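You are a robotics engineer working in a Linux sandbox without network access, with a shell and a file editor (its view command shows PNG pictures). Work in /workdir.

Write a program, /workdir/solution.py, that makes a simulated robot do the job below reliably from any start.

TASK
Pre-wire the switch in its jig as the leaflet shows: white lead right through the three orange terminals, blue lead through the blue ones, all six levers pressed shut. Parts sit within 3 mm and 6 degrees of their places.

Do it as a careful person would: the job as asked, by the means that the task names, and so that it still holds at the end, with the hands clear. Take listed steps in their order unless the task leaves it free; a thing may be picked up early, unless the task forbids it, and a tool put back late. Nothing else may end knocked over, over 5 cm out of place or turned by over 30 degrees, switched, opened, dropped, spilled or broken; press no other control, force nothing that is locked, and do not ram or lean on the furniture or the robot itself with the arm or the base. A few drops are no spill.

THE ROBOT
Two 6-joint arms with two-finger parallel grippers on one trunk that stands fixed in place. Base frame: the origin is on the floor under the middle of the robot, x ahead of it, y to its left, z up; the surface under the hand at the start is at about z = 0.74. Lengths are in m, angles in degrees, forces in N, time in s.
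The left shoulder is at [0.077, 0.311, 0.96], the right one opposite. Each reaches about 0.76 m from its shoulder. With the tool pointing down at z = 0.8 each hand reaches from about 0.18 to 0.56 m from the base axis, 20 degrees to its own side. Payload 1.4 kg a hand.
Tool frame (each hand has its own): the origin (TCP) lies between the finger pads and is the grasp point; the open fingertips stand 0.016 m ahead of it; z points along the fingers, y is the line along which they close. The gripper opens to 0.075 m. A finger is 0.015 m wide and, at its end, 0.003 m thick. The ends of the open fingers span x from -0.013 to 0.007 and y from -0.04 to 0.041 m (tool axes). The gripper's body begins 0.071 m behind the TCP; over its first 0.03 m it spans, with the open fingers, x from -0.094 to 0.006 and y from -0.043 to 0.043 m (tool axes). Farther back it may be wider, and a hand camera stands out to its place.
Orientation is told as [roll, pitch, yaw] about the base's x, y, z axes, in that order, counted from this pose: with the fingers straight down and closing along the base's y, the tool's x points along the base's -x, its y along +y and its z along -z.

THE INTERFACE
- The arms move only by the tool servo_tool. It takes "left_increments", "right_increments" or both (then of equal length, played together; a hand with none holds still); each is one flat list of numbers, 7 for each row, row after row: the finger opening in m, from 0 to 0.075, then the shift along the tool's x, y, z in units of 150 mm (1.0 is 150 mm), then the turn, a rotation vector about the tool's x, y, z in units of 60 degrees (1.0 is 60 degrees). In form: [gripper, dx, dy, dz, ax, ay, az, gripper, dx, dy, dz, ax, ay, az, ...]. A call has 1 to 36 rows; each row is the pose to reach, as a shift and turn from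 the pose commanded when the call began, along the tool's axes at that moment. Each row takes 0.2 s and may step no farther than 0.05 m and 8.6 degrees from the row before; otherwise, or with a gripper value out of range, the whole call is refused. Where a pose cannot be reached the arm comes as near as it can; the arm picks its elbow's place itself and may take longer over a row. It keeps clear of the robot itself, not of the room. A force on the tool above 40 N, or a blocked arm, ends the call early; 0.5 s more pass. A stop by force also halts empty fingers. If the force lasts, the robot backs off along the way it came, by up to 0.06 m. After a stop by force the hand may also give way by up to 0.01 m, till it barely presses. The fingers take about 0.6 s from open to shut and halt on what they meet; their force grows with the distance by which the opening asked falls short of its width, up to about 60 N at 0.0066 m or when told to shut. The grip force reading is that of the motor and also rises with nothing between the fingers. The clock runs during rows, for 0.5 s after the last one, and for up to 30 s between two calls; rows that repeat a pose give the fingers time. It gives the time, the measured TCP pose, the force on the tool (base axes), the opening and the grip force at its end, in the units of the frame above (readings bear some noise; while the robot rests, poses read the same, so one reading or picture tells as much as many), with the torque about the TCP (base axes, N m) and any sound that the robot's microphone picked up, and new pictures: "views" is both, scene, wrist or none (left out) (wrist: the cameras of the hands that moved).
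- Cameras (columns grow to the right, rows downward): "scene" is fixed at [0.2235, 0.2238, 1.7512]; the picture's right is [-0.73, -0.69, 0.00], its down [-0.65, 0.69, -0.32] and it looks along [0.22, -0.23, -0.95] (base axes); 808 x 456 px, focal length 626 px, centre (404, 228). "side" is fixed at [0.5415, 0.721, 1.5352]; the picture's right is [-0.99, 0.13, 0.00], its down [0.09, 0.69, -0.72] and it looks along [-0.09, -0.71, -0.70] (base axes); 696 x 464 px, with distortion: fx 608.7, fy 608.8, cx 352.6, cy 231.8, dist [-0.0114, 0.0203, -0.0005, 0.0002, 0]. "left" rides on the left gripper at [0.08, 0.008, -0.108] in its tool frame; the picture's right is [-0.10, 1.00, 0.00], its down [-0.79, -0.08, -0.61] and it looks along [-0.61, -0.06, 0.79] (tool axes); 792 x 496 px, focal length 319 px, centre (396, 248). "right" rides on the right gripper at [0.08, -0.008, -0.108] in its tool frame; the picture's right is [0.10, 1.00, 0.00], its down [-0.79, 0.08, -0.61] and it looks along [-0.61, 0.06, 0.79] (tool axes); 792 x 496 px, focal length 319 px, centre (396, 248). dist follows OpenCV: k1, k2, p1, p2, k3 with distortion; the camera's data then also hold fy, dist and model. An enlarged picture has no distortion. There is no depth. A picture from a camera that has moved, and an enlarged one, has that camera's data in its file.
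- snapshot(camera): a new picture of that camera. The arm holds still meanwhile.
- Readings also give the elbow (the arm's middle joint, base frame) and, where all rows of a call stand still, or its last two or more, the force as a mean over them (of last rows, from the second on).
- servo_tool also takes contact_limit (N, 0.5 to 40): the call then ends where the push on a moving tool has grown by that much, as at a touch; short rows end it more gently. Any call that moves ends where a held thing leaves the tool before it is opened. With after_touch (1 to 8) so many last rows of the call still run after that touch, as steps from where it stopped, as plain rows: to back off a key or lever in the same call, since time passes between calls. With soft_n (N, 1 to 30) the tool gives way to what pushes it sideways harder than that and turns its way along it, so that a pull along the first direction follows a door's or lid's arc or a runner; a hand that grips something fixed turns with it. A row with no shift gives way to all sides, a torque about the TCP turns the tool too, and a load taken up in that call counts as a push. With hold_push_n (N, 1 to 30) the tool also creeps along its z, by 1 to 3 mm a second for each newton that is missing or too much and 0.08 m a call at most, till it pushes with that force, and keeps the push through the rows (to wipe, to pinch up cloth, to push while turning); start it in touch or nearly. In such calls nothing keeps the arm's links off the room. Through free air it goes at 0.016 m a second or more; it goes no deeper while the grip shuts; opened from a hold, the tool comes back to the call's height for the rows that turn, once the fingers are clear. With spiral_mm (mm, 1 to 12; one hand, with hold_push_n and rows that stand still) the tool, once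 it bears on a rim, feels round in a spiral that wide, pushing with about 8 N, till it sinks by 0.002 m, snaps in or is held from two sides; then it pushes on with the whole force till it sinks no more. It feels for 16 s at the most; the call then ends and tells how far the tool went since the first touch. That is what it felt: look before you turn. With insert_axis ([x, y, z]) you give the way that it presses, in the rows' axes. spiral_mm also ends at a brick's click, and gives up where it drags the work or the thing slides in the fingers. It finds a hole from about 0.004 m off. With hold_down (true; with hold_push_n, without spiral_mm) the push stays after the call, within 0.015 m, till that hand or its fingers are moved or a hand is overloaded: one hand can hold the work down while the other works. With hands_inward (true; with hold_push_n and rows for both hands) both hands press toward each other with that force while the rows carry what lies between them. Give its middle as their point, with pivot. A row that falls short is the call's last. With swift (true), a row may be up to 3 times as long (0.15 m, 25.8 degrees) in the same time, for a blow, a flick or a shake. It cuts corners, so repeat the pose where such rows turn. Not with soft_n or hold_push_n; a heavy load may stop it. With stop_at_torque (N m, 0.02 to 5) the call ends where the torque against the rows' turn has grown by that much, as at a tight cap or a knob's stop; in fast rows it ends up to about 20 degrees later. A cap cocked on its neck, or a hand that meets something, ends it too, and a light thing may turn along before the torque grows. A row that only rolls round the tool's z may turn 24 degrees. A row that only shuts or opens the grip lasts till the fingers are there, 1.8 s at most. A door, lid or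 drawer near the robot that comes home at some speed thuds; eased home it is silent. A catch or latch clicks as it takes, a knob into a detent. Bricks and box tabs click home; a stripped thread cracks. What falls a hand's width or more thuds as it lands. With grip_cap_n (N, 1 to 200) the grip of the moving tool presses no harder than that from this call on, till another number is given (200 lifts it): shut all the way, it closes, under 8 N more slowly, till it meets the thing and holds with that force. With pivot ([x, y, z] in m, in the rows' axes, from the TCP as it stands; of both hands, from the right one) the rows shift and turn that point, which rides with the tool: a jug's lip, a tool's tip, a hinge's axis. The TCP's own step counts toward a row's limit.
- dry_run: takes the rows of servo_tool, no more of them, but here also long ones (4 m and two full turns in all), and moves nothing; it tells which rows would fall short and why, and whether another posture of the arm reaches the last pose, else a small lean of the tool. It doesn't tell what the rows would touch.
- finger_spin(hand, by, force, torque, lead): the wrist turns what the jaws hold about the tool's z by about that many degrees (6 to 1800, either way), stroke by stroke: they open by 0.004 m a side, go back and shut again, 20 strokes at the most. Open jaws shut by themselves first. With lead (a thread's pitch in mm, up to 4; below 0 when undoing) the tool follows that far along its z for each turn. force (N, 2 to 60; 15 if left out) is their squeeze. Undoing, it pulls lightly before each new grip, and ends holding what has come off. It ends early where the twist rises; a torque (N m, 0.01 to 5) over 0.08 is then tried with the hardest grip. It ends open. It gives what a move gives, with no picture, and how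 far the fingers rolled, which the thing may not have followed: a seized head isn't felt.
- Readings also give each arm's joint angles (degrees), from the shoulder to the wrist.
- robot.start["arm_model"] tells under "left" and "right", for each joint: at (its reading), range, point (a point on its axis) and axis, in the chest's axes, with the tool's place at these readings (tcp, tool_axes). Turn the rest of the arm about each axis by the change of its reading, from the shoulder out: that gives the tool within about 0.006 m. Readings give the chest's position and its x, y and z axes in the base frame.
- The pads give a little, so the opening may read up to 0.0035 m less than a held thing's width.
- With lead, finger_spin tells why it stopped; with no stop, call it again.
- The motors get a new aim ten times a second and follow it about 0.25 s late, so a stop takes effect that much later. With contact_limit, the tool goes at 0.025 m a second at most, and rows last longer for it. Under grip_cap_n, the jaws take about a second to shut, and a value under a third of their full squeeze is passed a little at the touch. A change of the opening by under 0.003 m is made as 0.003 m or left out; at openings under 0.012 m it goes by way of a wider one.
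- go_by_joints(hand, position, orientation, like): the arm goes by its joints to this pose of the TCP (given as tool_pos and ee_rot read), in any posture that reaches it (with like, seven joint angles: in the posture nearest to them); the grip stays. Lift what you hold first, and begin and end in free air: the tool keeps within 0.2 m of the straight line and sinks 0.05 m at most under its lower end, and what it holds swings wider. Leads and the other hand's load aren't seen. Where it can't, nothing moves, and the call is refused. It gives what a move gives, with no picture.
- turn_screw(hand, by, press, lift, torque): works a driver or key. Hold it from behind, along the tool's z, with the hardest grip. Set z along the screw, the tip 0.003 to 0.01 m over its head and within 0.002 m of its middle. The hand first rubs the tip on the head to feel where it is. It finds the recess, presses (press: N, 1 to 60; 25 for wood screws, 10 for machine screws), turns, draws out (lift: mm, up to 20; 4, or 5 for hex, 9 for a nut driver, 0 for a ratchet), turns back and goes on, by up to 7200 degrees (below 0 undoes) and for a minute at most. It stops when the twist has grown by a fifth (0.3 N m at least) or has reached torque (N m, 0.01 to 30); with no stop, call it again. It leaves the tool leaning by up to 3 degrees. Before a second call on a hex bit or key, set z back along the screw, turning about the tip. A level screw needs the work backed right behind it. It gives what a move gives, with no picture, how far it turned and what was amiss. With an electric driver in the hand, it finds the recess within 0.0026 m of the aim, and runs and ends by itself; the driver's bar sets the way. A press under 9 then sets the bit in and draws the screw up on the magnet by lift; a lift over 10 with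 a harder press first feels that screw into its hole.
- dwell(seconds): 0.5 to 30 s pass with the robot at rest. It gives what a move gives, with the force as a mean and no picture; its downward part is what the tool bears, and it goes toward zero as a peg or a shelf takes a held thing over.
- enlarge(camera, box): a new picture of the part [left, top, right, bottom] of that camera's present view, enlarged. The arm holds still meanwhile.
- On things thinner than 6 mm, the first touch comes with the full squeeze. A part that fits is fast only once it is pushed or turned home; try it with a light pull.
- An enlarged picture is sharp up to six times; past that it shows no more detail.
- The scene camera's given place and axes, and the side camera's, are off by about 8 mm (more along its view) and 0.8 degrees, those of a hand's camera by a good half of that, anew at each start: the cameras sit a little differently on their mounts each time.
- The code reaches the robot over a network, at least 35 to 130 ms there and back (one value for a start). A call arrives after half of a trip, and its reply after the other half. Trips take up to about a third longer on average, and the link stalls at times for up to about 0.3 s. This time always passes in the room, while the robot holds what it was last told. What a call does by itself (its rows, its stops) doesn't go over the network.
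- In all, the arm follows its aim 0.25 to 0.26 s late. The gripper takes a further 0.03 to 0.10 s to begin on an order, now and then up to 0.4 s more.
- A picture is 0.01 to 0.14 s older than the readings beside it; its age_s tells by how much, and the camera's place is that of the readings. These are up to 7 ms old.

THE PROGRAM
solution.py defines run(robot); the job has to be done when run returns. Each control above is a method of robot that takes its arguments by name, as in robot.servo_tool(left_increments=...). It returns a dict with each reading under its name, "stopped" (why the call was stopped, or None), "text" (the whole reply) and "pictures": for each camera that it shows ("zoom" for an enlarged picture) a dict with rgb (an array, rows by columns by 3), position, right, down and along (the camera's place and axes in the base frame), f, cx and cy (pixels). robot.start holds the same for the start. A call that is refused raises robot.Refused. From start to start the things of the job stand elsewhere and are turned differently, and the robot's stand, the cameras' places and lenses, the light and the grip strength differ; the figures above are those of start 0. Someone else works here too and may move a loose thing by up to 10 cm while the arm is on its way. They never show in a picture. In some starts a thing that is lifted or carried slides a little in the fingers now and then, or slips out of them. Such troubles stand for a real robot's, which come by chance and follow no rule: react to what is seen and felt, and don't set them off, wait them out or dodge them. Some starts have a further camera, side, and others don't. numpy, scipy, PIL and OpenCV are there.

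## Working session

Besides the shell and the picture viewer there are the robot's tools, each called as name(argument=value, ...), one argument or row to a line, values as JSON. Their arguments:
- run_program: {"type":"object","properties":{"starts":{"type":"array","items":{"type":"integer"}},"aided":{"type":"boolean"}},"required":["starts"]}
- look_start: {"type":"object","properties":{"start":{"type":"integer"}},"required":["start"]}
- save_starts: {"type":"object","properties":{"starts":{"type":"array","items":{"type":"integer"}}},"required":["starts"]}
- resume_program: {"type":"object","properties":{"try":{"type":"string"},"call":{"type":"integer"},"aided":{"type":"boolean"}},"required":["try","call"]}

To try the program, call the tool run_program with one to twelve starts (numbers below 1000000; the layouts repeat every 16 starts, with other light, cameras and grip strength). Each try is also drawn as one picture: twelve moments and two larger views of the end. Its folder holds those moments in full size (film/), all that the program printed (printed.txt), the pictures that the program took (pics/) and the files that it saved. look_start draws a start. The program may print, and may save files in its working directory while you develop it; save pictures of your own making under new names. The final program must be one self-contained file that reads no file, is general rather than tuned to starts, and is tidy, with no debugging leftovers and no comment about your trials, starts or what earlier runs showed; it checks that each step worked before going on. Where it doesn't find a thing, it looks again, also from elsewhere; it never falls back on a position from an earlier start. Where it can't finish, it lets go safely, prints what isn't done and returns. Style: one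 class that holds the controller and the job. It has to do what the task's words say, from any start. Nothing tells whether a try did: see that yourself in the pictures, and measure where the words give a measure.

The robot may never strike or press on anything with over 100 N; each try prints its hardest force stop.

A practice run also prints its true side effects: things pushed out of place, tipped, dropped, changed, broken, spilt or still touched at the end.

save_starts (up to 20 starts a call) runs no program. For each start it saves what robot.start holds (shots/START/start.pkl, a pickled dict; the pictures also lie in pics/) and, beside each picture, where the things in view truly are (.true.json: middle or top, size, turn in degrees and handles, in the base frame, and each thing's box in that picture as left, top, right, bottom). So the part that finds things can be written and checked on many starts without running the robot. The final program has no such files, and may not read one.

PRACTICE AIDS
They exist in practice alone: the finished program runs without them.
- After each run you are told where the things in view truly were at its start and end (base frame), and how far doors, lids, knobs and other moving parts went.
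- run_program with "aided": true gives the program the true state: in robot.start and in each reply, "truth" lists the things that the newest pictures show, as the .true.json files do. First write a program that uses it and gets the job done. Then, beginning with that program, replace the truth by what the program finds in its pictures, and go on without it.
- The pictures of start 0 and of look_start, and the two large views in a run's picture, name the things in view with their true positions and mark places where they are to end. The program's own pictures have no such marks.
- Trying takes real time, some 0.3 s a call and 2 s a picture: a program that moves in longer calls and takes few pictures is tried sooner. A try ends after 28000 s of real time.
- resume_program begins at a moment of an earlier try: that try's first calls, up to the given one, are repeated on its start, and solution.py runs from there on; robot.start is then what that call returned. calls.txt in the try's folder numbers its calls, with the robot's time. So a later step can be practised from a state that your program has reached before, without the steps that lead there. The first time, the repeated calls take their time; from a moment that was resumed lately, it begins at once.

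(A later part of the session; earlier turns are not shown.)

```bash
cd /workdir; awk '/in jig/{f=1} f' runs/018_start0/dbg.txt | grep -v "left camera switch\|TELL switch" | cut -c1-190
```

```text
  69.1 in jig [-0.32 -0.26 19.64  0.01 -0.04 -0.01]
  74.9   follow left 21 to [242. 450. 946.] err [-0.72 -0.04  3.68] dq [-0.   -1.23  0.25 -0.05  0.08 -0.19] F [-0.8, 0.3, 0.8] w 75.0 
  81.2   follow right 17 to [ 456.33 -182.6   866.99] err [-3.39 -2.63 -2.31] dq [-0.21 -0.08  0.72 -0.   -0.05  0.5 ] F [-1.1, -0.1, -0.1] w 24.1 
  81.2 v15 right camera white OK share 0.95 n 189 inn [  0.53 -11.85  -4.27  -0.81   0.05   0.78] sig [5.56 4.15 8.64 0.61 0.85 2.07] chi 2.9
  83.9   follow right 5 to [ 452.9  -180.2   816.91] err [-1.83 -1.3  -0.7 ] dq [-0.06 -0.14  0.44 -0.03  0.02 -0.  ] F [-1.0, -1.4, -0.7] w 24.1 
  83.9 v16 right camera white OK share 0.81 n 162 inn [-1.27 -1.62 -3.01  0.2   0.2  -0.08] sig [4.49 1.03 6.66 0.55 0.75 0.24] chi 1.6
  86.8   follow right 7 to [ 452.91 -179.67  776.83] err [1.24 0.04 0.18] dq [ 0.02  0.38 -0.71  0.51  0.21  0.07] F [-0.1, 0.2, 1.0] w 24.1 
  90.3   follow right 4 to [ 452.93 -180.07  816.87] err [-1.63 -1.17 -2.7 ] dq [-0.08  0.12  0.48 -0.28 -0.04 -0.09] F [-0.8, -1.3, -0.9] w 2.2 
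  90.3 v17 right camera white OK share 0.75 n 113 inn [ 0.03 -0.09  0.18 -0.01 -0.37  0.09] sig [4.72 0.57 5.11 0.22 2.01 0.74] chi 0.3
  93.9   follow right 11 to [490.47 -20.78 843.46] err [-0.93  1.55  3.73] dq [ 0.12 -0.06 -0.78  0.8  -0.28 -0.12] F [0.6, 0.2, 0.0] w 2.2 
  93.9 v18 right camera jig OK share 0.92 n 387 inn [ 0.17  7.33  3.86  1.22  0.33 -0.26] sig [3.02 3.08 3.45 0.53 0.48 0.5 ] chi 2.7
  93.9 v18 right camera switch OK share 0.88 n 119 inn [ 0.37  0.41 -0.51  0.19  0.11  0.01] sig [1.11 0.75 1.9  0.38 0.32 0.3 ] chi 1.1
  93.9 v18 right camera white OK share 0.69 n 86 inn [ 0.24  0.    0.22 -0.   -0.02  0.01] sig [4.5  0.28 4.86 0.21 0.94 0.18] chi 0.1
  97.7   follow right 11 to [ 488.14 -105.06  797.41] err [-2.26  0.41  0.23] dq [ 0.14 -0.2   0.28  0.13 -0.07  0.44] F [0.5, 0.2, -0.5] w 2.2 
 102.6   follow left 18 to [289.18  42.23 911.72] err [ 0.58 -2.58  6.31] dq [-0.08 -0.63 -0.69  0.45 -0.58 -0.44] F [-0.4, -0.1, -1.0] w 75.0 
 102.6 v20 left camera white OK share 0.83 n 167 inn [ 1.68  6.75 -0.19  0.29 -0.05  0.05] sig [ 5.94 12.28  9.12  0.42  0.81  0.36] chi 1.8
 104.6   follow right 1 to [ 488.76 -104.78  790.76] err [-1.53 -0.19  1.32] dq [ 0.02 -0.46  0.5  -0.07 -0.14  0.19] F [-1.2, 0.1, -0.6] w 2.2 
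 107.0   follow right 6 to [490.45 -79.77 791.49] err [0.24 0.05 2.11] dq [-0.02 -0.3   0.06  0.06 -0.01  0.08] F [-0.3, -0.2, -0.2] w 2.2 
 107.0 v22 left camera white OK share 0.85 n 175 inn [ 3.42  6.23 -2.47  0.11 -0.07  0.1 ] sig [ 4.78 12.2   9.16  0.41  0.33  0.35] chi 2.6
 107.0 TIP [6.43 1.97 3.29]
 109.4   follow right 3 to [ 489.04 -104.94  790.67] err [-1.11 -1.65 -4.1 ] dq [-0.06  0.31  0.43 -0.43  0.12  0.04] F [-0.4, 0.8, -0.8] w 2.2 
 111.8   follow right 6 to [490.7  -79.92 791.39] err [0.26 1.54 0.7 ] dq [ 0.09  0.21 -0.59  0.41 -0.12  0.1 ] F [0.0, -0.4, -0.8] w 2.2 
 111.8 v24 left camera white OK share 0.78 n 164 inn [ 2.9   5.54 -3.54  0.03  0.13 -0.25] sig [ 4.77 12.22  9.2   0.42  0.32  0.36] chi 1.5
 111.8 TIP [4.43 1.24 0.99]
 114.0   follow right 2 to [489.56 -93.05 790.73] err [-1.27 -1.58 -4.78] dq [-0.03  0.43  0.37 -0.4   0.16  0.13] F [-0.9, 0.6, -0.1] w 2.2 
 116.4   follow right 6 to [491.29 -67.02 791.45] err [ 0.03 -5.16  1.12] dq [-0.32 -0.45  0.7  -0.01  0.56  0.02] F [-0.7, -0.6, -0.7] w 2.2 
 116.4 v26 left camera white OK share 0.81 n 163 inn [ 3.06  6.45 -4.59  0.02  0.26 -0.22] sig [ 4.48 12.22  9.34  0.43  1.05  1.07] chi 0.9
 116.4 TIP 8 [-1.61  1.38  0.44] [52.78  0.7   0.82  0.02 -0.38 -0.68]
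 116.4 TELL white [494.52 -42.45 781.82] yaw -91.9 truth ([0.493, -0.035, 0.779], -91.0, 12) in switch: est [83.78 11.54 23.43] true [86. 18. 21.]
 119.2   follow right 5 to [491.94 -49.23 791.6 ] err [ -2.09 -21.32   4.2 ] dq [-1.2  -0.71  0.84  2.49  2.1   0.12] F [-0.8, -3.5, 1.2] w 2.2 
 119.2 v28 left camera white OK share 0.84 n 167 inn [ 2.96  6.75 -3.83  0.09  0.09  0.24] sig [ 3.85 12.34  9.26  0.42  1.2   1.31] chi 1.5
 119.2 TIP 25 [-1.8   0.82 -0.06] [52.5   0.02  3.34 -0.79 -3.35 -0.81]
 119.2 TELL white [493.46 -42.27 784.23] yaw -92.5 truth ([0.493, -0.035, 0.781], -91.0, 12) in switch: est [83.5  10.44 25.79] true [86. 18. 23.]
 122.7   follow right 9 to [492.16 -28.46 791.46] err [ -2.27 -40.51   9.81] dq [-2.24 -0.93  0.67  5.54  4.23  0.23] F [-1.1, -5.7, 3.0] w 2.2 
 122.7 v30 left camera white OK share 0.80 n 163 inn [ 1.71  2.97 -3.11 -0.06  0.47  0.2 ] sig [ 3.29 12.55  9.19  0.43  1.32  1.51] chi 1.0
 122.7 TIP 45 [-1.58  1.73 -0.68] [52.44  0.3   5.84 -1.63 -6.44 -1.5 ]
 122.7 TELL white [493.65 -41.81 786.83] yaw -93.5 truth ([0.491, -0.034, 0.784], -93.0, 12) in switch: est [83.44 10.29 28.31] true [85. 16. 26.]
 125.5 REPLY ['right hand out of reach, approached as far as the arm can: row 8 (row 8: the arm would meet the other arm; short by 0.005 m and 1.0 degrees)']
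```

```bash
cd /workdir && ls && ls runs | tail -5 && wc -l src/*.py dev/*.py && cat build.sh && cat src/a_geometry.py
```

```text
build.sh
dev
mont.py
pics
runs
shots
solution.py
src
start0
014_start12
015_start0
016_start0
017_start0
018_start0
   232 src/a_geometry.py
   141 src/b_vision.py
   341 src/c_control.py
   216 src/d_job.py
    11 dev/an1.py
    13 dev/an3.py
    16 dev/an5.py
    34 dev/ba1.py
    17 dev/ba2.py
    91 dev/base0.py
    16 dev/cal1.py
    25 dev/cal2.py
    21 dev/data.py
    47 dev/dims.py
    39 dev/dims2.py
    23 dev/dims3.py
    28 dev/fing.py
    43 dev/fing2.py
    20 dev/fing3.py
    22 dev/off.py
    40 dev/paints.py
    18 dev/stiff.py
    16 dev/t_search.py
   176 dev/vis0.py
    63 dev/wrap.py
    14 dev/x1.py
    21 dev/x2.py
    16 dev/x3.py
    31 dev/x4.py
    15 dev/x5.py
     8 dev/x6.py
  1814 total
#!/bin/bash
cat src/a_geometry.py src/b_vision.py src/c_control.py src/d_job.py > /tmp/main.py
if [ -n "$1" ]; then sed '/^def run(robot)/,$d' /tmp/main.py | cat - dev/wrap.py "$1" > solution.py; else cp /tmp/main.py solution.py; fi
python3 -c "import ast;ast.parse(open('solution.py').read())"
"""Pre-wires the triple switch: seats it in its jig, threads both leads and shuts the six levers.

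Things are found by laying solid models over the pictures. One Kalman filter keeps their poses together with
the errors of the joint readings and of the cameras' mounts. Models are in mm, all else in m and radians.
A model's x points to the dotted end (a lead's: to its tail), its y to the orange side.
"""
from functools import lru_cache
from itertools import product
from types import SimpleNamespace as Record

import cv2
import numpy as np
from numpy.linalg import inv, norm, solve
from scipy.ndimage import binary_closing, binary_dilation, binary_opening, distance_transform_edt, uniform_filter1d
from scipy.spatial import ConvexHull

MM, DEG = 0.001, np.pi / 180
BENCH_Z = 0.74
HANDS = ('left', 'right')
OTHER = {'left': 'right', 'right': 'left'}
JOINTS = [0, 1, 3, 4, 5, 6]             # the readings list one fixed joint more
WIDE = 0.075                            # full opening of the fingers
SHUT = -0.002                           # the pads give: true opening where it reads 0
TIP = np.array([2, 0, 16]) * MM         # middle of the fingertips in the tool's frame
SIGHT = np.array([-0.4, 0, 0.917])      # a hand camera's line of sight that passes clear of its fingers
SAFE_Z = BENCH_Z + 0.135                # the TCP travels at least this high
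CLUTTER_HEIGHT, LEAFLET_LEAN = 0.09, 20 * DEG
ROW_UNITS = np.repeat([0.15, 60 * DEG], 3)
PLAY = np.array([.53, 1.3, .8, .65, .67, .68]) * DEG    # first guess of how far friction holds each joint back
RUN_UP = 1.2 * DEG                      # a joint that has slid this far stops where it is told to
STIFFNESS = np.array([80, 80, 80, 20, 20, 20])      # of the joints, N m a radian
MARGINS = np.array([[8, -8], [8, -8], [33, -8], [7, -7], [8, -8], [7, -7]])     # kept from the joints' limits
STRAIGHT = 24 * DEG                     # the elbow is never stretched beyond this
DRIFT = 0.1 * DEG                       # change of the joint readings' errors over a radian of travel
DETOUR = 5                              # what setting a thing down for a new grasp costs in planning
LEAD_HOLD = 33                          # where a lead is held, mm from its middle toward its tail
THINGS = ('jig', 'rack', 'switch', 'white', 'blue')
CELLS = {'jig': 2 * MM, 'rack': 2 * MM, 'switch': 2 * MM, 'white': MM, 'blue': MM}       # grain of the search
SEAT, NOTCH = 18 * MM, 25 * MM          # heights of the switch in the jig and of the leads in the rack
HOME, STROKE = (31, 11, 22.5), 54.4     # in the switch: where a lead's middle ends, and how deep its tip then is
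SURPRISE = np.repeat([2.5 * MM, 1 * DEG], 3)
FIT_NOISE = np.repeat([0.15 * MM, 0.12 * DEG], 3)

BENCH, WOOD, PALE, ORANGE, BLUE, COPPER, DARK = range(7)
# For each paint, mean and spread of log(r/g), log(b/g) and log(g), taken against the bench's colour.
PAINTS = np.array([[.01, -.01, -.15, .04, .055, .35], [.39, -.5, -.15, .07, .15, .4], [.11, .05, .2, .04, .05, .3],
                   [.72, -.55, -.4, .13, .22, .35], [-.57, .48, -.15, .22, .2, .35], [.42, -.15, 0, .14, .13, .35],
                   [.12, .04, -.8, .055, .07, .25]])


# ---------------------------------------------------------------- poses and kinematics

def pose(shift=(0, 0, 0), turn=(0, 0, 0)):
    T = np.eye(4)
    T[:3, :3], T[:3, 3] = cv2.Rodrigues(np.array(turn, float))[0], shift
    return T


def yawed(angle):
    return pose(turn=(0, 0, angle))


def pitched(angle):
    return pose(turn=(0, angle, 0))


def framed(axes, origin):
    """The pose with these three axes, which need not be quite square."""
    return pose(origin, cv2.Rodrigues(np.array(axes, float).T.copy())[0].ravel())


def twist(T):
    return np.r_[T[:3, 3], cv2.Rodrigues(T[:3, :3].copy())[0].ravel()]


def carry(T, points):
    return np.asarray(points, float) @ T[:3, :3].T + T[:3, 3]


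def adjoint(T):
    R = T[:3, :3]
    return np.block([[R, np.cross(T[:3, 3], R.T).T], [np.zeros((3, 3)), R]])


def heading(T):
    return np.arctan2(T[1, 0], T[0, 0])


def apart(A, B):
    """Distance and angle between two poses."""
    d = twist(inv(A) @ B)
    return norm(d[:3]), norm(d[3:])


def raised(T, height):
    return pose((0, 0, height)) @ T


DOWN = pitched(np.pi)                   # the tool's axes when it points down at yaw 0


def forward(arm, q):
    """The tool's pose at the joint angles q, with a point on and the direction of each joint's axis."""
    T, points, axes = np.eye(4), [], []
    for point, axis, angle in zip(arm.points, arm.axes, q - arm.zero):
        points.append(carry(T, point))
        axes.append(T[:3, :3] @ axis)
        step = pose(turn=axis * angle)
        step[:3, 3] = point - step[:3, :3] @ point
        T = T @ step
    return T @ arm.tool, np.array(points), np.array(axes)


def jacobian(points, axes, at):
    return np.c_[np.cross(axes, at - points), axes].T


def inverse(arm, goal, q):
    """The joint angles near q that bring the tool to goal, or None."""
    for _ in range(30):
        T, points, axes = forward(arm, q)
        miss = np.r_[goal[:3, 3] - T[:3, 3], twist(goal @ inv(T))[3:]]
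        if np.abs(miss).max() < 2e-5:
            return (q + np.pi) % (2 * np.pi) - np.pi
        J = jacobian(points, axes, T[:3, 3])
        step = solve(J.T @ J + 1e-5 * np.eye(6), J.T @ miss)
        q = q + step / max(1, np.abs(step).max() / 0.5)
    return None


def posture(arm, goal):
    """The joint angles for goal, if the arm gets there well within its limits; else None."""
    wrist = carry(goal, (-0.044, 0, -0.24)) - arm.points[0]
    if norm(wrist) > 0.56:
        return None
    swing = np.arctan2(wrist[1], wrist[0]) - np.arctan2(*(arm.points[3] - arm.points[0])[1::-1])
    q = np.array([arm.zero[0] + swing * arm.axes[0, 2], .6, 1.4, 1, np.pi / 2, 0])
    T, _, axes = forward(arm, q)
    q[5] = np.arctan2(np.cross(T[:3, 1], goal[:3, 1]) @ axes[5], T[:3, 1] @ goal[:3, 1])
    q = inverse(arm, goal, q)
    return q if q is not None and (q > arm.limits[:, 0]).all() and (q < arm.limits[:, 1]).all() else None


# ---------------------------------------------------------------- solid models

def box(xs, ys, zs):
    return np.array(list(product(xs, ys, zs)), float)


def peg(x, y, radius, zs, sides=16):
    angles = np.arange(sides) * 2 * np.pi / sides
    return np.array([(x + radius * np.cos(a), y + radius * np.sin(a), z) for a in angles for z in zs])


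def model(solids, gap=1.5):
    """Faces of the (corners, paint) convex solids, and points along their edges."""
    planes, edge = [], []
    for corners, paint in solids:
        faces = ConvexHull(corners).equations
        faces = faces[np.unique(faces.round(4), axis=0, return_index=True)[1]]
        planes.append(faces * [1, 1, 1, MM])
        on = np.abs(corners @ faces[:, :3].T + faces[:, 3]) < 1e-3
        for i, j in zip(*np.nonzero(np.triu(on.astype(int) @ on.T >= 2, 1))):
            span, normals = corners[j] - corners[i], faces[on[i] & on[j]][:2, :3]
            count, along = int(np.ceil(norm(span) / gap)), span / norm(span)
            edge += [((corners[i] + span * (k + .5) / count) * MM, along, normals, paint) for k in range(count)]
    points, tangents, normals, edge_paints = map(np.array, zip(*edge))
    return Record(planes=planes, corners=[corners * MM for corners, _ in solids], paints=[p for _, p in solids],
                  points=points, tangents=tangents, normals=normals, edge_paints=edge_paints)


LEVER_OPEN, LEVER_LENGTH, PIVOT_Y, PIVOT_Z = 60, 17.1, 5, 29.1
BLOCKS = (-19.5, 0, 19.5)
SIDES = {'white': 1, 'blue': -1}
LEVERS = [(side, x) for side in (1, -1) for x in BLOCKS]


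def lever_solid(side, x, degrees):
    blade = box((-5.3, 5.3), (-2, LEVER_LENGTH), (-1.2, 1.4))
    return carry(pose((x, PIVOT_Y, PIVOT_Z), (degrees * DEG, 0, 0)), blade) * [1, side, 1], ORANGE if side > 0 else BLUE


@lru_cache(None)
def switch_model(angles):
    plate = np.vstack([box((-50, 50), (-16, 16), (8.8, 9)), box((-38, 38), (-29, 29), (8.8, 9))])
    blocks = [(box((x - 8, x + 8), (-20.9, 20.9), (9, 27.5)), PALE) for x in BLOCKS]
    return model([(plate, PALE)] + blocks + [lever_solid(*lever, a) for lever, a in zip(LEVERS, angles)])


@lru_cache(None)
def hand_model(opening):
    """The fingers at this opening (mm) and the gripper's body; only the fingers' ends are true to shape."""
    cuts = [box(xs, ys, [z]) for z, xs, ys in (
        (16, (5.2, -1.9), (0, 1.5)), (15, (7, -4.6), (0, 2.7)), (-2, (7, -19.9), (0, 5.7)),
        (-12, (7, -28.8), (.8, 7.5)), (-28, (7, -43.2), (1.5, 14)), (-71, (7, -94), (3, 22)))]
    pieces = [np.vstack(cuts[a:b]) + [0, opening / 2, 0] for a, b in ((0, 3), (2, 4), (3, 5), (4, 6))]
    body = [box((-94, 7), (-56, 56), (-71, -100)), box((-90, 2), (-45, 45), (-100, -250))]
    hand = model([(V, DARK) for V in [V * [1, side, 1] for V in pieces for side in (1, -1)] + body], 1)
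    keep = hand.points[:, 2] > -20 * MM
    for field in ('points', 'tangents', 'normals', 'edge_paints'):
        setattr(hand, field, getattr(hand, field)[keep])
    return hand


def jig_model():
    solids = [(box((-80, 80), (-51.8, 51.8), (0, 18)), WOOD)]
    solids += [(peg(70.3, 11 * side, 5.65, (18, 18.2)), paint) for side, paint in ((1, PALE), (-1, BLUE))]
    solids += [(box((52 * end, 61.4 * end), (-13, 13), (18, 30.6)), WOOD) for end in (1, -1)]
    for end, side in product((1, -1), (1, -1)):
        solids += [(peg(70.3 * end, 42.3 * side, 3.15, (18, 20.1)), PALE),
                   (box((20 * end, 37.3 * end), (31 * side, 39.1 * side), (18, 30.6)), WOOD)]
    return model(solids)


def rack_model():
    solids = [(box((-62, 62), (-42, 42), (0, 6)), WOOD)] + [(peg(x, 0, 3.15, (6, 8)), PALE) for x in (-12, 12)]
    walls = [((-22, 22), (-16, 16)), ((22, 42), (28, 42)), ((-42, -22), (-42, -28))]
    for xs, (foot, top) in product(((-40, -32), (46, 54)), walls):
        solids.append((np.vstack([box(xs, foot, (6, 23)), box(xs, top, [29])]), WOOD))
    return model(solids)


def lead_model(paint):
    return model([(peg(0, 0, 1.8, (-4, 58), 12)[:, [2, 0, 1]], paint),
                  (peg(0, 0, .8, (-58, -4), 8)[:, [2, 0, 1]], COPPER)], 1)


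# Balls (x, y, z, radius) in the tool's frame that enclose the hand above its fingertips, and its camera.
HAND_BALLS = np.array([[-20, 0, -25, 22], [-45, 0, -50, 25], [-72, 28, -85, 28], [-72, -28, -85, 28],
                       [-15, 28, -85, 28], [-15, -28, -85, 28], [-44, 0, -140, 50], [-44, 0, -210, 60],
                       [40, 0, -120, 20], [88, 0, -118, 28]]) * MM
```

```bash
cd /workdir && cat src/b_vision.py
```

```text
# ---------------------------------------------------------------- pictures

def bench_colour(rgb, usual=(112, 130, 118)):
    """The colour of the green bench in this picture, if enough of it shows."""
    some = cv2.blur(rgb, (3, 3))[::3, ::3].reshape(-1, 3) + 4.
    red, blue = np.log(some[:, 0] / some[:, 1]), np.log(some[:, 2] / some[:, 1])
    green = (red + blue < -.14) & (-.45 < red) & (red < -.02) & (-.35 < blue) & (blue < .12) & (some[:, 1] > 50)
    return np.median(some[green], 0) if green.mean() > 0.03 else np.array(usual, float)


def project(view, points):
    local = carry(inv(view.T), points)
    return local[..., :2] / np.maximum(local[..., 2:], 0.01) * view.f + view.centre


def paint_odds(view, rgb):
    """For each colour in rgb, the probability of each paint."""
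    logs = np.log((rgb + 4) / view.bench)
    traits = np.stack([logs[..., 0] - logs[..., 1], logs[..., 2] - logs[..., 1], logs[..., 1]], -1)
    miss = (traits[..., None, :] - PAINTS[:, :3]) / PAINTS[:, 3:]
    odds = (1 + (miss ** 2).sum(-1) / 6) ** -4.5 / PAINTS[:, 3:].prod(1)
    return odds / odds.sum(-1, keepdims=True)


def sample(view, pixels):
    return cv2.remap(view.rgb, pixels.astype(np.float32), None, cv2.INTER_LINEAR, borderMode=cv2.BORDER_REPLICATE)


def cast(things, eye, points):
    """Where (1 is at the point) and on what paint the rays from eye through the points first meet a thing."""
    nearest, paints = np.full(len(points), np.inf), np.full(len(points), BENCH)
    for shape, T in things:
        origin, rays = carry(inv(T), eye), (points - eye) @ T[:3, :3]
        for faces, paint in zip(shape.planes, shape.paints):
            rate = faces[:, :3] @ rays.T
            at = -(faces[:, :3] @ origin + faces[:, 3])[:, None] / np.where(rate == 0, 1e-12, rate)
            enter, leave = np.where(rate < 0, at, -np.inf).max(0), np.where(rate >= 0, at, np.inf).min(0)
            hit = (enter < leave) & (enter > 0) & (enter < nearest)
            nearest[hit], paints[hit] = enter[hit], paint
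    return nearest, paints


def outline(view, shape, T, others):
    """The edge points of the shape that this view should show between two paints."""
    eye, points = view.T[:3, 3], carry(T, shape.points)
    rays, pixels, normals = points - eye, project(view, points), shape.normals @ T[:3, :3].T
    rim = np.einsum('nkj,nj->nk', normals, rays).prod(1) < 0
    index = np.nonzero(rim & (pixels > 3).all(1) & (pixels < np.array(view.rgb.shape[1::-1]) - 4).all(1))[0]
    points, rays = points[index], rays[index]
    out = np.cross(rays, shape.tangents[index] @ T[:3, :3].T)
    out *= (np.sign((out * normals[index].sum(1)).sum(1)) / norm(out, axis=1))[:, None]
    things, depth = [(shape, T), *others], norm(rays, axis=1)
    at_inner, inner = cast(things, eye, points - out * 0.01 * MM)
    at_outer, outer = cast(things, eye, points + out * 0.3 * MM)
    keep = (inner == shape.edge_paints[index]) & (inner != outer)
    keep &= (at_inner > 1 - 1.5 * MM / depth) & (at_outer > 1 - 3 * MM / depth)
    across = out[keep] @ view.T[:3, :2]
    return Record(points=shape.points[index[keep]], pixels=pixels[index[keep]], inner=inner[keep], outer=outer[keep],
                  across=across / norm(across, axis=1, keepdims=True))


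def match(view, edge, reach):
    """How far across the outline (pixels) the picture shows each of its edges, and how surely (0 to 1)."""
    steps, rows = np.arange(-reach - 4, reach + 5), np.arange(len(edge.pixels))
    grid = edge.pixels[:, None] + steps[:, None] * edge.across[:, None]
    rgb = sum(sample(view, grid + k * edge.across[:, None, ::-1] * [1.2, -1.2]) for k in (-1, 0, 1)) / 3
    odds = uniform_filter1d(paint_odds(view, rgb), 3, axis=1)
    inner, outer = odds[rows, :, edge.inner], odds[rows, :, edge.outer]
    outer = outer + (1 - inner - outer) * np.where(edge.outer == BENCH, .4, .1)[:, None]
    likely = np.sqrt((inner[:, 1:-7] + .003) * (outer[:, 7:-1] + .003))
    slope = norm(rgb[:, 2:] - rgb[:, :-2], axis=2)
    best = (likely * np.sqrt(slope[:, 3:-3]) * np.exp(-.5 * (steps[4:-4] / reach) ** 2)).argmax(1)
    peak = best + 2 + np.argmax([slope[rows, best + k] for k in (2, 3, 4)], 0)
    before, top, after = (slope[rows, peak + k] for k in (-1, 0, 1))
    nudge = np.clip((before - after) / (2 * np.minimum(before - 2 * top + after, -1e-3)), -.7, .7)
    return steps[peak + 1] + nudge, np.clip(likely[rows, best] * 2 - .3, 0, 1) * np.clip(top / 20, 0, 1)


def fit(view, shape, T, others, spread, start=None):
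    """Lays the shape over the picture. T is the expected pose and spread its covariance; start is a better guess."""
    expected, hold = T, inv(spread)
    scale = view.f / norm(T[:3, 3] - view.T[:3, 3])
    doubt = np.sqrt(np.diag(spread)[:3].max()) + 0.04 * np.sqrt(np.diag(spread)[4:].max())
    reach = np.clip(2.5 * doubt, 3 * MM, 8 * MM) * scale
    if start is not None:
        T, reach = start, 4 * MM * scale
    for reach in [int(r) for r in reach / 2. ** np.arange(5) if r > 4] + [3, 3]:
        edge = outline(view, shape, T, others)
        if len(edge.pixels) < 12:
            return Record(T=expected, share=0, count=0)
        offset, sure = match(view, edge, reach)
        seen = edge.pixels + offset[:, None] * edge.across
        for width in np.maximum(reach / np.array([1, 2, 3, 4]), 1):
            M = inv(view.T) @ T
            local = carry(M, edge.points)
            miss = ((seen - project(view, carry(T, edge.points))) * edge.across).sum(1)
            pull = np.c_[edge.across, -(edge.across * local[:, :2]).sum(1) / local[:, 2]] * view.f / local[:, 2:]
            J = np.c_[pull @ M[:3, :3], np.cross(edge.points, pull @ M[:3, :3])]
            weight = sure / (1 + (miss / width) ** 2) ** 2 / (2 * width) ** 2
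            info = J.T @ (J * weight[:, None])
            step = solve(info + hold, J.T @ (weight * miss) - hold @ twist(inv(expected) @ T))
            T = T @ pose(step[:3], step[3:])
    good = (sure > .3) & (np.abs(miss) < max(1.5, 0.35 * MM * scale))
    return Record(T=T, info=info, share=good.mean(), count=good.sum())


def overhead(view, middle, cells, cell):
    """The picture spread on a level grid round middle: the grid's points and the odds of each paint there."""
    x, y = np.meshgrid(*(np.arange(-n, n + 1) * cell for n in cells))
    grid = np.dstack([x, y, 0 * x]) + middle
    pixels = project(view, grid)
    inside = ((pixels > 0) & (pixels < view.rgb.shape[1::-1])).all(-1, keepdims=True)
    return grid, np.where(inside, paint_odds(view, sample(view, pixels)), 1 / len(PAINTS)).astype(np.float32)


def search(view, shape, T, reach, turns, cell=2 * MM, count=3):
    """The poses, slid by up to reach and turned about the vertical from T, where the shape's paints fit best."""
    eye, origin = view.T[:3, 3], T[:3, 3]
    level = np.mean([carry(T, V)[:, 2].max() for V in shape.corners])
    half = int(norm(np.vstack(shape.corners), axis=1).max() / cell * 1.25) + 6
    cells = np.ceil(np.broadcast_to(reach, 2) / cell).astype(int)
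    odds = cv2.GaussianBlur(overhead(view, np.r_[origin[:2], level], cells + half, cell)[1], (0, 0), .7)
    poses, scores = [pose(origin) @ yawed(a) @ pose(-origin) @ T for a in turns], []
    for Q in poses:
        drawn = np.zeros((2 * half + 1,) * 2, np.uint8)
        for V, paint in sorted(zip([carry(Q, V) for V in shape.corners], shape.paints), key=lambda s: s[0][:, 2].max()):
            flat = eye[:2] + (V[:, :2] - eye[:2]) * (level - eye[2]) / (V[:, 2:] - eye[2])
            hull = cv2.convexHull((((flat - origin[:2]) / cell + half) * 16).astype(np.int32))
            cv2.fillConvexPoly(drawn, hull, paint, cv2.LINE_8, 4)
        ring = (cv2.dilate(drawn, np.ones((9, 9))) > 0) & (cv2.dilate(drawn, np.ones((3, 3))) == 0)
        layers = [(odds[..., p].copy(), drawn == p) for p in np.unique(drawn)[1:]] + [(1 - odds[..., shape.paints[0]], ring)]
        means = [cv2.matchTemplate(layer, (mask / mask.sum()).astype(np.float32), cv2.TM_CCORR) for layer, mask in layers]
        scores.append(np.mean(np.log(np.clip(means + means[-1:] * 2, 0, 1) + .02), 0))
    best, turn, found = np.max(scores, 0), np.argmax(scores, 0), []
    for _ in range(count):
        row, column = np.unravel_index(best.argmax(), best.shape)
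        found.append(pose(np.r_[(np.array([column, row]) - cells) * cell, 0]) @ poses[turn[row, column]])
        cv2.circle(best, (int(column), int(row)), int(0.02 / cell), -9, -1)
    return found
```

```bash
cd /workdir && cat src/c_control.py
```

```text
# ---------------------------------------------------------------- the robot and its job

def sigmas(*values):
    """Standard deviations of a pose from three in mm and three in degrees."""
    return np.array(values, float) * np.repeat([MM, DEG], 3)


def read_pose(reading, hand):
    roll, pitch, yaw = np.array(reading[hand + '_ee_rot']) * DEG
    return pose(reading[hand + '_tool_pos']) @ yawed(yaw) @ pitched(pitch) @ pose(turn=(roll, 0, 0)) @ DOWN


def camera_pose(picture):
    return framed([picture['right'], picture['down'], picture['along']], picture['position'])


def fingertips(point, yaw=0, lean=0):
    """The tool's pose with its tips at point (mm); it leans toward its camera's side."""
    return pose(np.array(point) * MM) @ yawed(yaw * DEG) @ pitched(-lean * DEG) @ DOWN @ pose(-TIP)


def backed(T, distance):
    return T @ pose((0, 0, -distance))


def gap_between_hands(A, B):
    distances = norm(carry(A, HAND_BALLS[:, :3])[:, None] - carry(B, HAND_BALLS[:, :3]), axis=2)
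    return (distances - HAND_BALLS[:, 3] - HAND_BALLS[:, 3:]).min()


class Mishap(Exception):
    """A step did not go as it should."""


class Wiring:
    def __init__(self, robot):
        self.robot = robot
        self.frames, self.covariance = {}, np.zeros((0, 0))
        self.arms = {hand: self.make_arm(hand) for hand in HANDS}
        self.lenses = {}
        self.shapes = {'jig': jig_model(), 'rack': rack_model(), 'white': lead_model(PALE), 'blue': lead_model(BLUE)}
        self.levers = dict.fromkeys(LEVERS, LEVER_OPEN)
        self.clutter = None
        for hand in HANDS:
            self.enter(hand, None, None, np.full(6, 2 * DEG))
        for camera in (*HANDS, 'scene'):
            picture = robot.start['pictures'][camera]
            T, parent, doubt = camera_pose(picture), None, sigmas(8, 8, 12, .8, .8, .8)
            if camera in HANDS:
                T, parent, doubt = inv(read_pose(robot.start, camera)) @ T, camera, sigmas(4, 4, 4, .35, .35, .35)
            self.enter(camera + ' camera', parent, T, doubt)
            self.lenses[camera] = Record(f=picture['f'], centre=np.array([picture['cx'], picture['cy']]),
                                         size=np.array(picture['rgb'].shape[1::-1]), bench=bench_colour(picture['rgb']))

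    def make_arm(self, hand):
        start = self.robot.start
        chain, chest = start['arm_model'][hand], framed(start['chest axes'], start['chest position'])
        axes = np.array(chain['axis'])[JOINTS] @ chest[:3, :3].T
        arm = Record(points=carry(chest, chain['point'])[JOINTS], axes=axes / norm(axes, axis=1, keepdims=True),
                     zero=np.array(chain['at'])[JOINTS] * DEG, tool=chest @ framed(chain['tool_axes'], chain['tcp']),
                     limits=(np.array(chain['range'])[JOINTS] + MARGINS) * DEG, offset=np.zeros(6),
                     command=read_pose(start, hand), grip=start[hand + '_gripper_width'],
                     lag=np.c_[np.zeros(6), PLAY], lag_doubt=np.tile(np.eye(2) * (0.3 * DEG) ** 2, (6, 1, 1)))
        arm.q, arm.opening = inverse(arm, arm.command, arm.zero), arm.grip
        return arm

    # ------------------------------------------------------------ what is where

    def enter(self, name, parent, T, doubt):
        """Starts afresh on the pose of name, given in its parent's frame."""
        if name not in self.frames:
            self.frames[name] = Record(slot=slice(len(self.covariance), len(self.covariance) + 6))
            self.covariance = np.pad(self.covariance, (0, 6))
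        frame = self.frames[name]
        frame.parent, frame.T = parent, T
        self.covariance[frame.slot] = self.covariance[:, frame.slot] = 0
        self.loosen(name, doubt)

    def loosen(self, name, doubt):
        slot = self.frames[name].slot
        self.covariance[slot, slot] += np.diag(doubt ** 2)

    def attach(self, name, parent, doubt):
        """From now on name rides with parent."""
        frame, T = self.frames[name], self.where(name)
        change = np.eye(len(self.covariance))
        change[frame.slot] = adjoint(inv(T)) @ (self.sway(name) - self.sway(parent))
        self.covariance = change @ self.covariance @ change.T
        frame.parent, frame.T = parent, inv(self.where(parent)) @ T
        self.loosen(name, doubt)

    def where(self, name):
        if name is None:
            return np.eye(4)
        if name in HANDS:
            return forward(self.arms[name], self.joints(name))[0]
        return self.where(self.frames[name].parent) @ self.frames[name].T

    def joints(self, hand):
        return self.arms[hand].q + self.arms[hand].offset

    def sway(self, name):
        """How the errors that the filter keeps move name, as twists in the base frame."""
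        if name is None:
            return np.zeros((6, len(self.covariance)))
        frame = self.frames[name]
        J = self.sway(frame.parent)
        if name in HANDS:
            J[:, frame.slot] = jacobian(*forward(self.arms[name], self.joints(name))[1:], np.zeros(3))
        else:
            J[:, frame.slot] = adjoint(self.where(name))
        return J

    def shape(self, name):
        if name in HANDS:
            return hand_model(round(self.arms[name].opening / MM, 1))
        return switch_model(tuple(self.levers.values())) if name == 'switch' else self.shapes[name]

    def others(self, name):
        names = [n for n in self.frames if n != name and not n.endswith('camera')]
        return [(self.shape(n), self.where(n)) for n in names]

    # ------------------------------------------------------------ looking

    def picture(self, camera, about=None, margin=0.015):
        """A new view: the whole, or enlarged round the points about."""
        lens = self.lenses[camera]
        if about is None:
            picture = self.robot.snapshot(camera=camera)['pictures'][camera]
        else:
            plain = Record(T=self.where(camera + ' camera'), f=lens.f, centre=lens.centre)
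            pixels = project(plain, about)
            room = np.ptp(pixels, axis=0) + 2 * margin * lens.f / norm(np.mean(about, 0) - plain.T[:3, 3])
            half = lens.size * np.clip((room / lens.size).max(), 1 / 5, 1) / 2
            middle = np.clip((pixels.min(0) + pixels.max(0)) / 2, half, lens.size - half)
            corners = np.r_[middle - half, middle + half].round().astype(int).tolist()
            picture = self.robot.enlarge(camera=camera, box=corners)['pictures']['zoom']
        lens.bench = bench_colour(picture['rgb'], lens.bench)
        return Record(camera=camera + ' camera', T=self.where(camera + ' camera'), bench=lens.bench, f=picture['f'],
                      centre=np.array([picture['cx'], picture['cy']]) - .5,
                      rgb=cv2.GaussianBlur(picture['rgb'].astype(np.float32), (0, 0), .8))

    def look(self, camera, *names, margin=0.015):
        return self.picture(camera, np.vstack([carry(self.where(n), self.shape(n).points[::5]) for n in names]), margin)

    def doubt(self, camera, name):
        """How the filter's errors show in a camera's fit of name, and the covariance of that fit's error."""
        H = adjoint(inv(self.where(name))) @ (self.sway(name) - self.sway(camera))
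        sight = np.r_[self.seen_from(name, camera)[:3, 3], 0, 0, 0] * (0.04 if name in SIDES else 0.006)
        return H, H @ self.covariance @ H.T + np.diag(FIT_NOISE ** 2) + np.outer(sight, sight)

    def measure(self, view, name, starts=(None,), least=0.5):
        """Fits name in the view and, if at least that share of its outline is there, updates the filter."""
        view.T, T, shape, others = self.where(view.camera), self.where(name), self.shape(name), self.others(name)
        spread = self.doubt(view.camera, name)[1]
        found = max((fit(view, shape, T, others, spread, start) for start in starts), key=lambda f: f.share)
        if found.share < 0.75:
            wider = fit(view, shape, T, others, spread + np.diag(SURPRISE ** 2), starts[0])
            found = wider if wider.share > found.share + 0.1 else found
        self.last_fit = found
        if found.share < least or found.count < 20:
            return False
        seen, total = inv(view.T) @ found.T, np.zeros(len(self.covariance))
        for _ in range(3):
            H, spread = self.doubt(view.camera, name)
            gain = self.covariance @ H.T @ inv(spread)
            errors = gain @ (twist(self.seen_from(name, view.camera) @ seen) + H @ total) - total
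            total += errors
            for key, frame in self.frames.items():
                if key in HANDS:
                    self.arms[key].offset += errors[frame.slot]
                else:
                    frame.T = frame.T @ pose(*errors[frame.slot].reshape(2, 3))
        self.covariance -= gain @ (spread - inv(inv(spread) + found.info)) @ gain.T
        view.T = self.where(view.camera)
        return True

    def spot(self, view, name, reach=0.04, turn=12):
        """Like measure, for a level thing that may be as far as reach and turn (degrees) from where it is expected."""
        view.T = self.where(view.camera)
        turns = np.arange(-turn, turn + 1, 4) * DEG
        starts = search(view, self.shape(name), self.where(name), reach, turns, CELLS[name], 2)
        return self.measure(view, name, starts)

    def seen_from(self, frame, name):
        return inv(self.where(frame)) @ self.where(name)

    # ------------------------------------------------------------ moving

    def note(self, reply):
        for hand, arm in self.arms.items():
            q = inverse(arm, read_pose(reply, hand), arm.q)
            way = np.abs(q - arm.q).sum()
            if way > 0.1 * DEG:
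                self.loosen(hand, np.full(6, DRIFT * np.sqrt(way + 0.3)))
            arm.q, arm.opening = q, reply[hand + '_gripper_width'] or SHUT
        self.reading = reply

    def command(self, hand, aims):
        """Sends the poses of these motor angles as rows."""
        arm, rows = self.arms[hand], []
        last = arm.command
        for aim in aims:
            step = twist(inv(last) @ forward(arm, aim)[0])
            parts = int(max(norm(step[:3]) / 0.045, norm(step[3:]) / (8 * DEG))) + 1
            rows += [last @ pose(step[:3] * k / parts, step[3:] * k / parts) for k in range(1, parts + 1)]
            last = rows[-1]
        while rows:
            turns = [apart(arm.command, T)[1] for T in rows[:36]]
            count = next((k for k, turn in enumerate(turns) if turn > 150 * DEG), len(turns))
            batch, rows = rows[:count], rows[count:]
            numbers = [np.r_[arm.grip, twist(inv(arm.command) @ T) / ROW_UNITS] for T in batch]
            reply = self.robot.servo_tool(**{hand + '_increments': np.ravel(numbers).tolist()})
            self.note(reply)
            arm.command = batch[-1]
            if reply['stopped'] or 'out of reach' in reply['text']:
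                arm.command = read_pose(reply, hand)
                raise Mishap(reply['stopped'] or f'the {hand} hand fell short of its path')

    def follow(self, hand, path, free=True):
        """Leads the joints along the path, each motor ahead of its joint by what friction holds it back."""
        arm = self.arms[hand]
        began, path = self.joints(hand), np.array(path)
        ways = np.clip(np.diff(path, axis=0, prepend=[began]) / (0.05 * DEG), -1, 1)
        aims = path - arm.offset + arm.lag[:, 0]
        ahead = aims + ways * arm.lag[:, 1]
        self.command(hand, [*ahead, ahead[-1], ahead[-1], aims[-1]])
        slid = (np.vstack([began, path])[-8:] - path[-1]) * -ways[-1]
        for k in np.nonzero(free & (slid.max(0) > 0.7 * RUN_UP))[0]:
            H, doubt = np.array([1, ways[-1, k]]), arm.lag_doubt[k] + np.eye(2) * (0.1 * DEG) ** 2
            gain = doubt @ H / (H @ doubt @ H + (0.12 * DEG) ** 2)
            arm.lag[k] = np.clip(arm.lag[k] + gain * (path[-1, k] - self.joints(hand)[k]), (-2 * DEG, 0), 2.5 * DEG)
            arm.lag_doubt[k] = doubt - np.outer(gain, H @ doubt)

    def line(self, hand, goals, pace=0.012, q=None):
        """Joint angles along straight lines from q (or from here) through the goals, pace apart."""
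        arm, q, path = self.arms[hand], self.joints(hand) if q is None else q, []
        T = forward(arm, q)[0]
        for goal in goals:
            step = twist(inv(T) @ goal)
            parts = int(max(norm(step[:3]), norm(step[3:]) * 0.2) / pace) + 1
            for k in range(1, parts + 1):
                nearer = inverse(arm, T @ pose(step[:3] * k / parts, step[3:] * k / parts), q)
                q = q if nearer is None or nearer[2] < STRAIGHT else nearer
                path.append(q)
            T = goal
        return path

    def move(self, hand, goal, pace=0.012, free=True):
        self.follow(hand, self.line(hand, [goal], pace), free)

    def stroke(self, hand, start, goal, free=True):
        """Goes to start and runs from there to goal. Joints with little to do get a run-up of their own."""
        back = self.line(hand, [start])
        forth = self.line(hand, [goal], 0.005, back[-1])
        way = forth[-1] - back[-1]
        extra = np.sign(way) * np.minimum(np.abs(way) - RUN_UP, 0)
        fading = np.clip(np.linspace(1, -0.6, len(forth) + 1)[1:], 0, 1)
        self.follow(hand, back + np.outer(np.linspace(0, 1, len(back) + 1)[1:], extra), False)
        self.follow(hand, forth + np.outer(fading, extra), free)

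    def settle(self, hand, start, goal, within=1.2 * MM, point=TIP):
        """Repeats a stroke through free air until this point of the hand's frame ends that near its goal."""
        for _ in range(5):
            if norm(carry(self.where(hand), point) - carry(goal, point)) < within:
                return
            self.stroke(hand, start, goal)

    def travel(self, hand, goal):
        """Goes to goal by way of a height that clears everything on the bench."""
        arm, here = self.arms[hand], self.where(hand)
        path = self.line(hand, [raised(here, SAFE_Z - here[2, 3])], 0.02) if here[2, 3] < SAFE_Z else [self.joints(hand)]
        end = posture(arm, goal)
        if end is None:
            raise Mishap(f'the {hand} hand cannot reach where it has to go')
        above = posture(arm, raised(goal, SAFE_Z - goal[2, 3])) if goal[2, 3] < SAFE_Z else None
        for q in (end,) if above is None else (above, end):
            distance, angle = apart(forward(arm, path[-1])[0], forward(arm, q)[0])
            path += list(np.linspace(path[-1], q, int(max(distance / 0.025, angle / (6 * DEG))) + 2)[1:])
        self.follow(hand, path, False)

    def fingers(self, hand, opening):
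        arm = self.arms[hand]
        rows = 2 + int(abs(opening - arm.opening) / 0.02)
        arm.grip = opening
        self.note(self.robot.servo_tool(**{hand + '_increments': [opening, 0, 0, 0, 0, 0, 0] * rows}))
        return arm.opening

    def park(self, hand):
        rest = fingertips((240, 450, 930) if hand == 'left' else (265, -300, 930))
        if apart(self.where(hand), rest)[0] > 0.04:
            self.travel(hand, rest)

    # ------------------------------------------------------------ planning

    def clutter_at(self, points):
        """The distances from these points to any clutter and to the foot of clutter that may be tall."""
        if self.clutter is None:
            return np.ones((2, len(points)))
        cells = ((points[:, :2] - self.clutter.origin) / self.clutter.cell).round().astype(int)
        index = tuple(np.clip(cells[:, ::-1], 0, np.array(self.clutter.low.shape) - 1).T)
        return self.clutter.low[index], self.clutter.tall[index]

    def clearance(self, T):
        """The least gap between a hand at T and what stands on the bench."""
        centres = carry(T, HAND_BALLS[:, :3])
        height, (low, tall) = centres[:, 2] - BENCH_Z, self.clutter_at(centres)
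        gaps = [height + 0.01, np.hypot(low, np.maximum(height - CLUTTER_HEIGHT, 0)),
                tall * np.cos(LEAFLET_LEAN) + height * np.sin(LEAFLET_LEAN)]
        return (gaps - HAND_BALLS[:, 3]).min()

    def strain(self, hand, T):
        """How awkward this pose is for the hand: infinite out of reach, large near obstacles or stretched."""
        q = posture(self.arms[hand], T)
        if q is None:
            return np.inf
        return (max(0, 0.025 - self.clearance(T)) / 0.01) ** 2 + (max(0, 60 * DEG - q[2]) / (20 * DEG)) ** 2

    def face(self, hand, target, bearing, elevation, distance, avoid=()):
        """Points the hand's camera at target from as near this bearing and elevation (degrees) as it can.

        It keeps away from the other hand, and from the poses in avoid that this will take.
        """
        options, avoid = [], [self.where(OTHER[hand]), *avoid]
        for turn, rise, more in product((0, 15, -15, 30, -30, 50, -50), (0, 10, -10, 20), (0, 0.04, 0.08, 0.12)):
            eye = self.frames[hand + ' camera'].T[:3, 3] + SIGHT * (distance + more)
            T = pose(target) @ yawed((bearing + turn) * DEG) @ pitched((elevation + rise - 66) * DEG) @ DOWN @ pose(-eye)
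            options.append((abs(turn) / 20 + abs(rise) / 10 + more / 0.08, T))
        best = (np.inf, None)
        for cost, T in sorted(options, key=lambda option: option[0]):
            if cost < best[0] and T[2, 3] > BENCH_Z + 0.085 and min(gap_between_hands(T, P) for P in avoid) > 0.06:
                best = min(best, (cost + self.strain(hand, T), T), key=lambda option: option[0])
        if best[0] < 10:
            self.travel(hand, best[1])
        return best[0] < 10

    def bearing(self, hand, target):
        """The direction (degrees) from the hand's shoulder to target."""
        return np.arctan2(*(target - self.arms[hand].points[0])[1::-1]) / DEG
```

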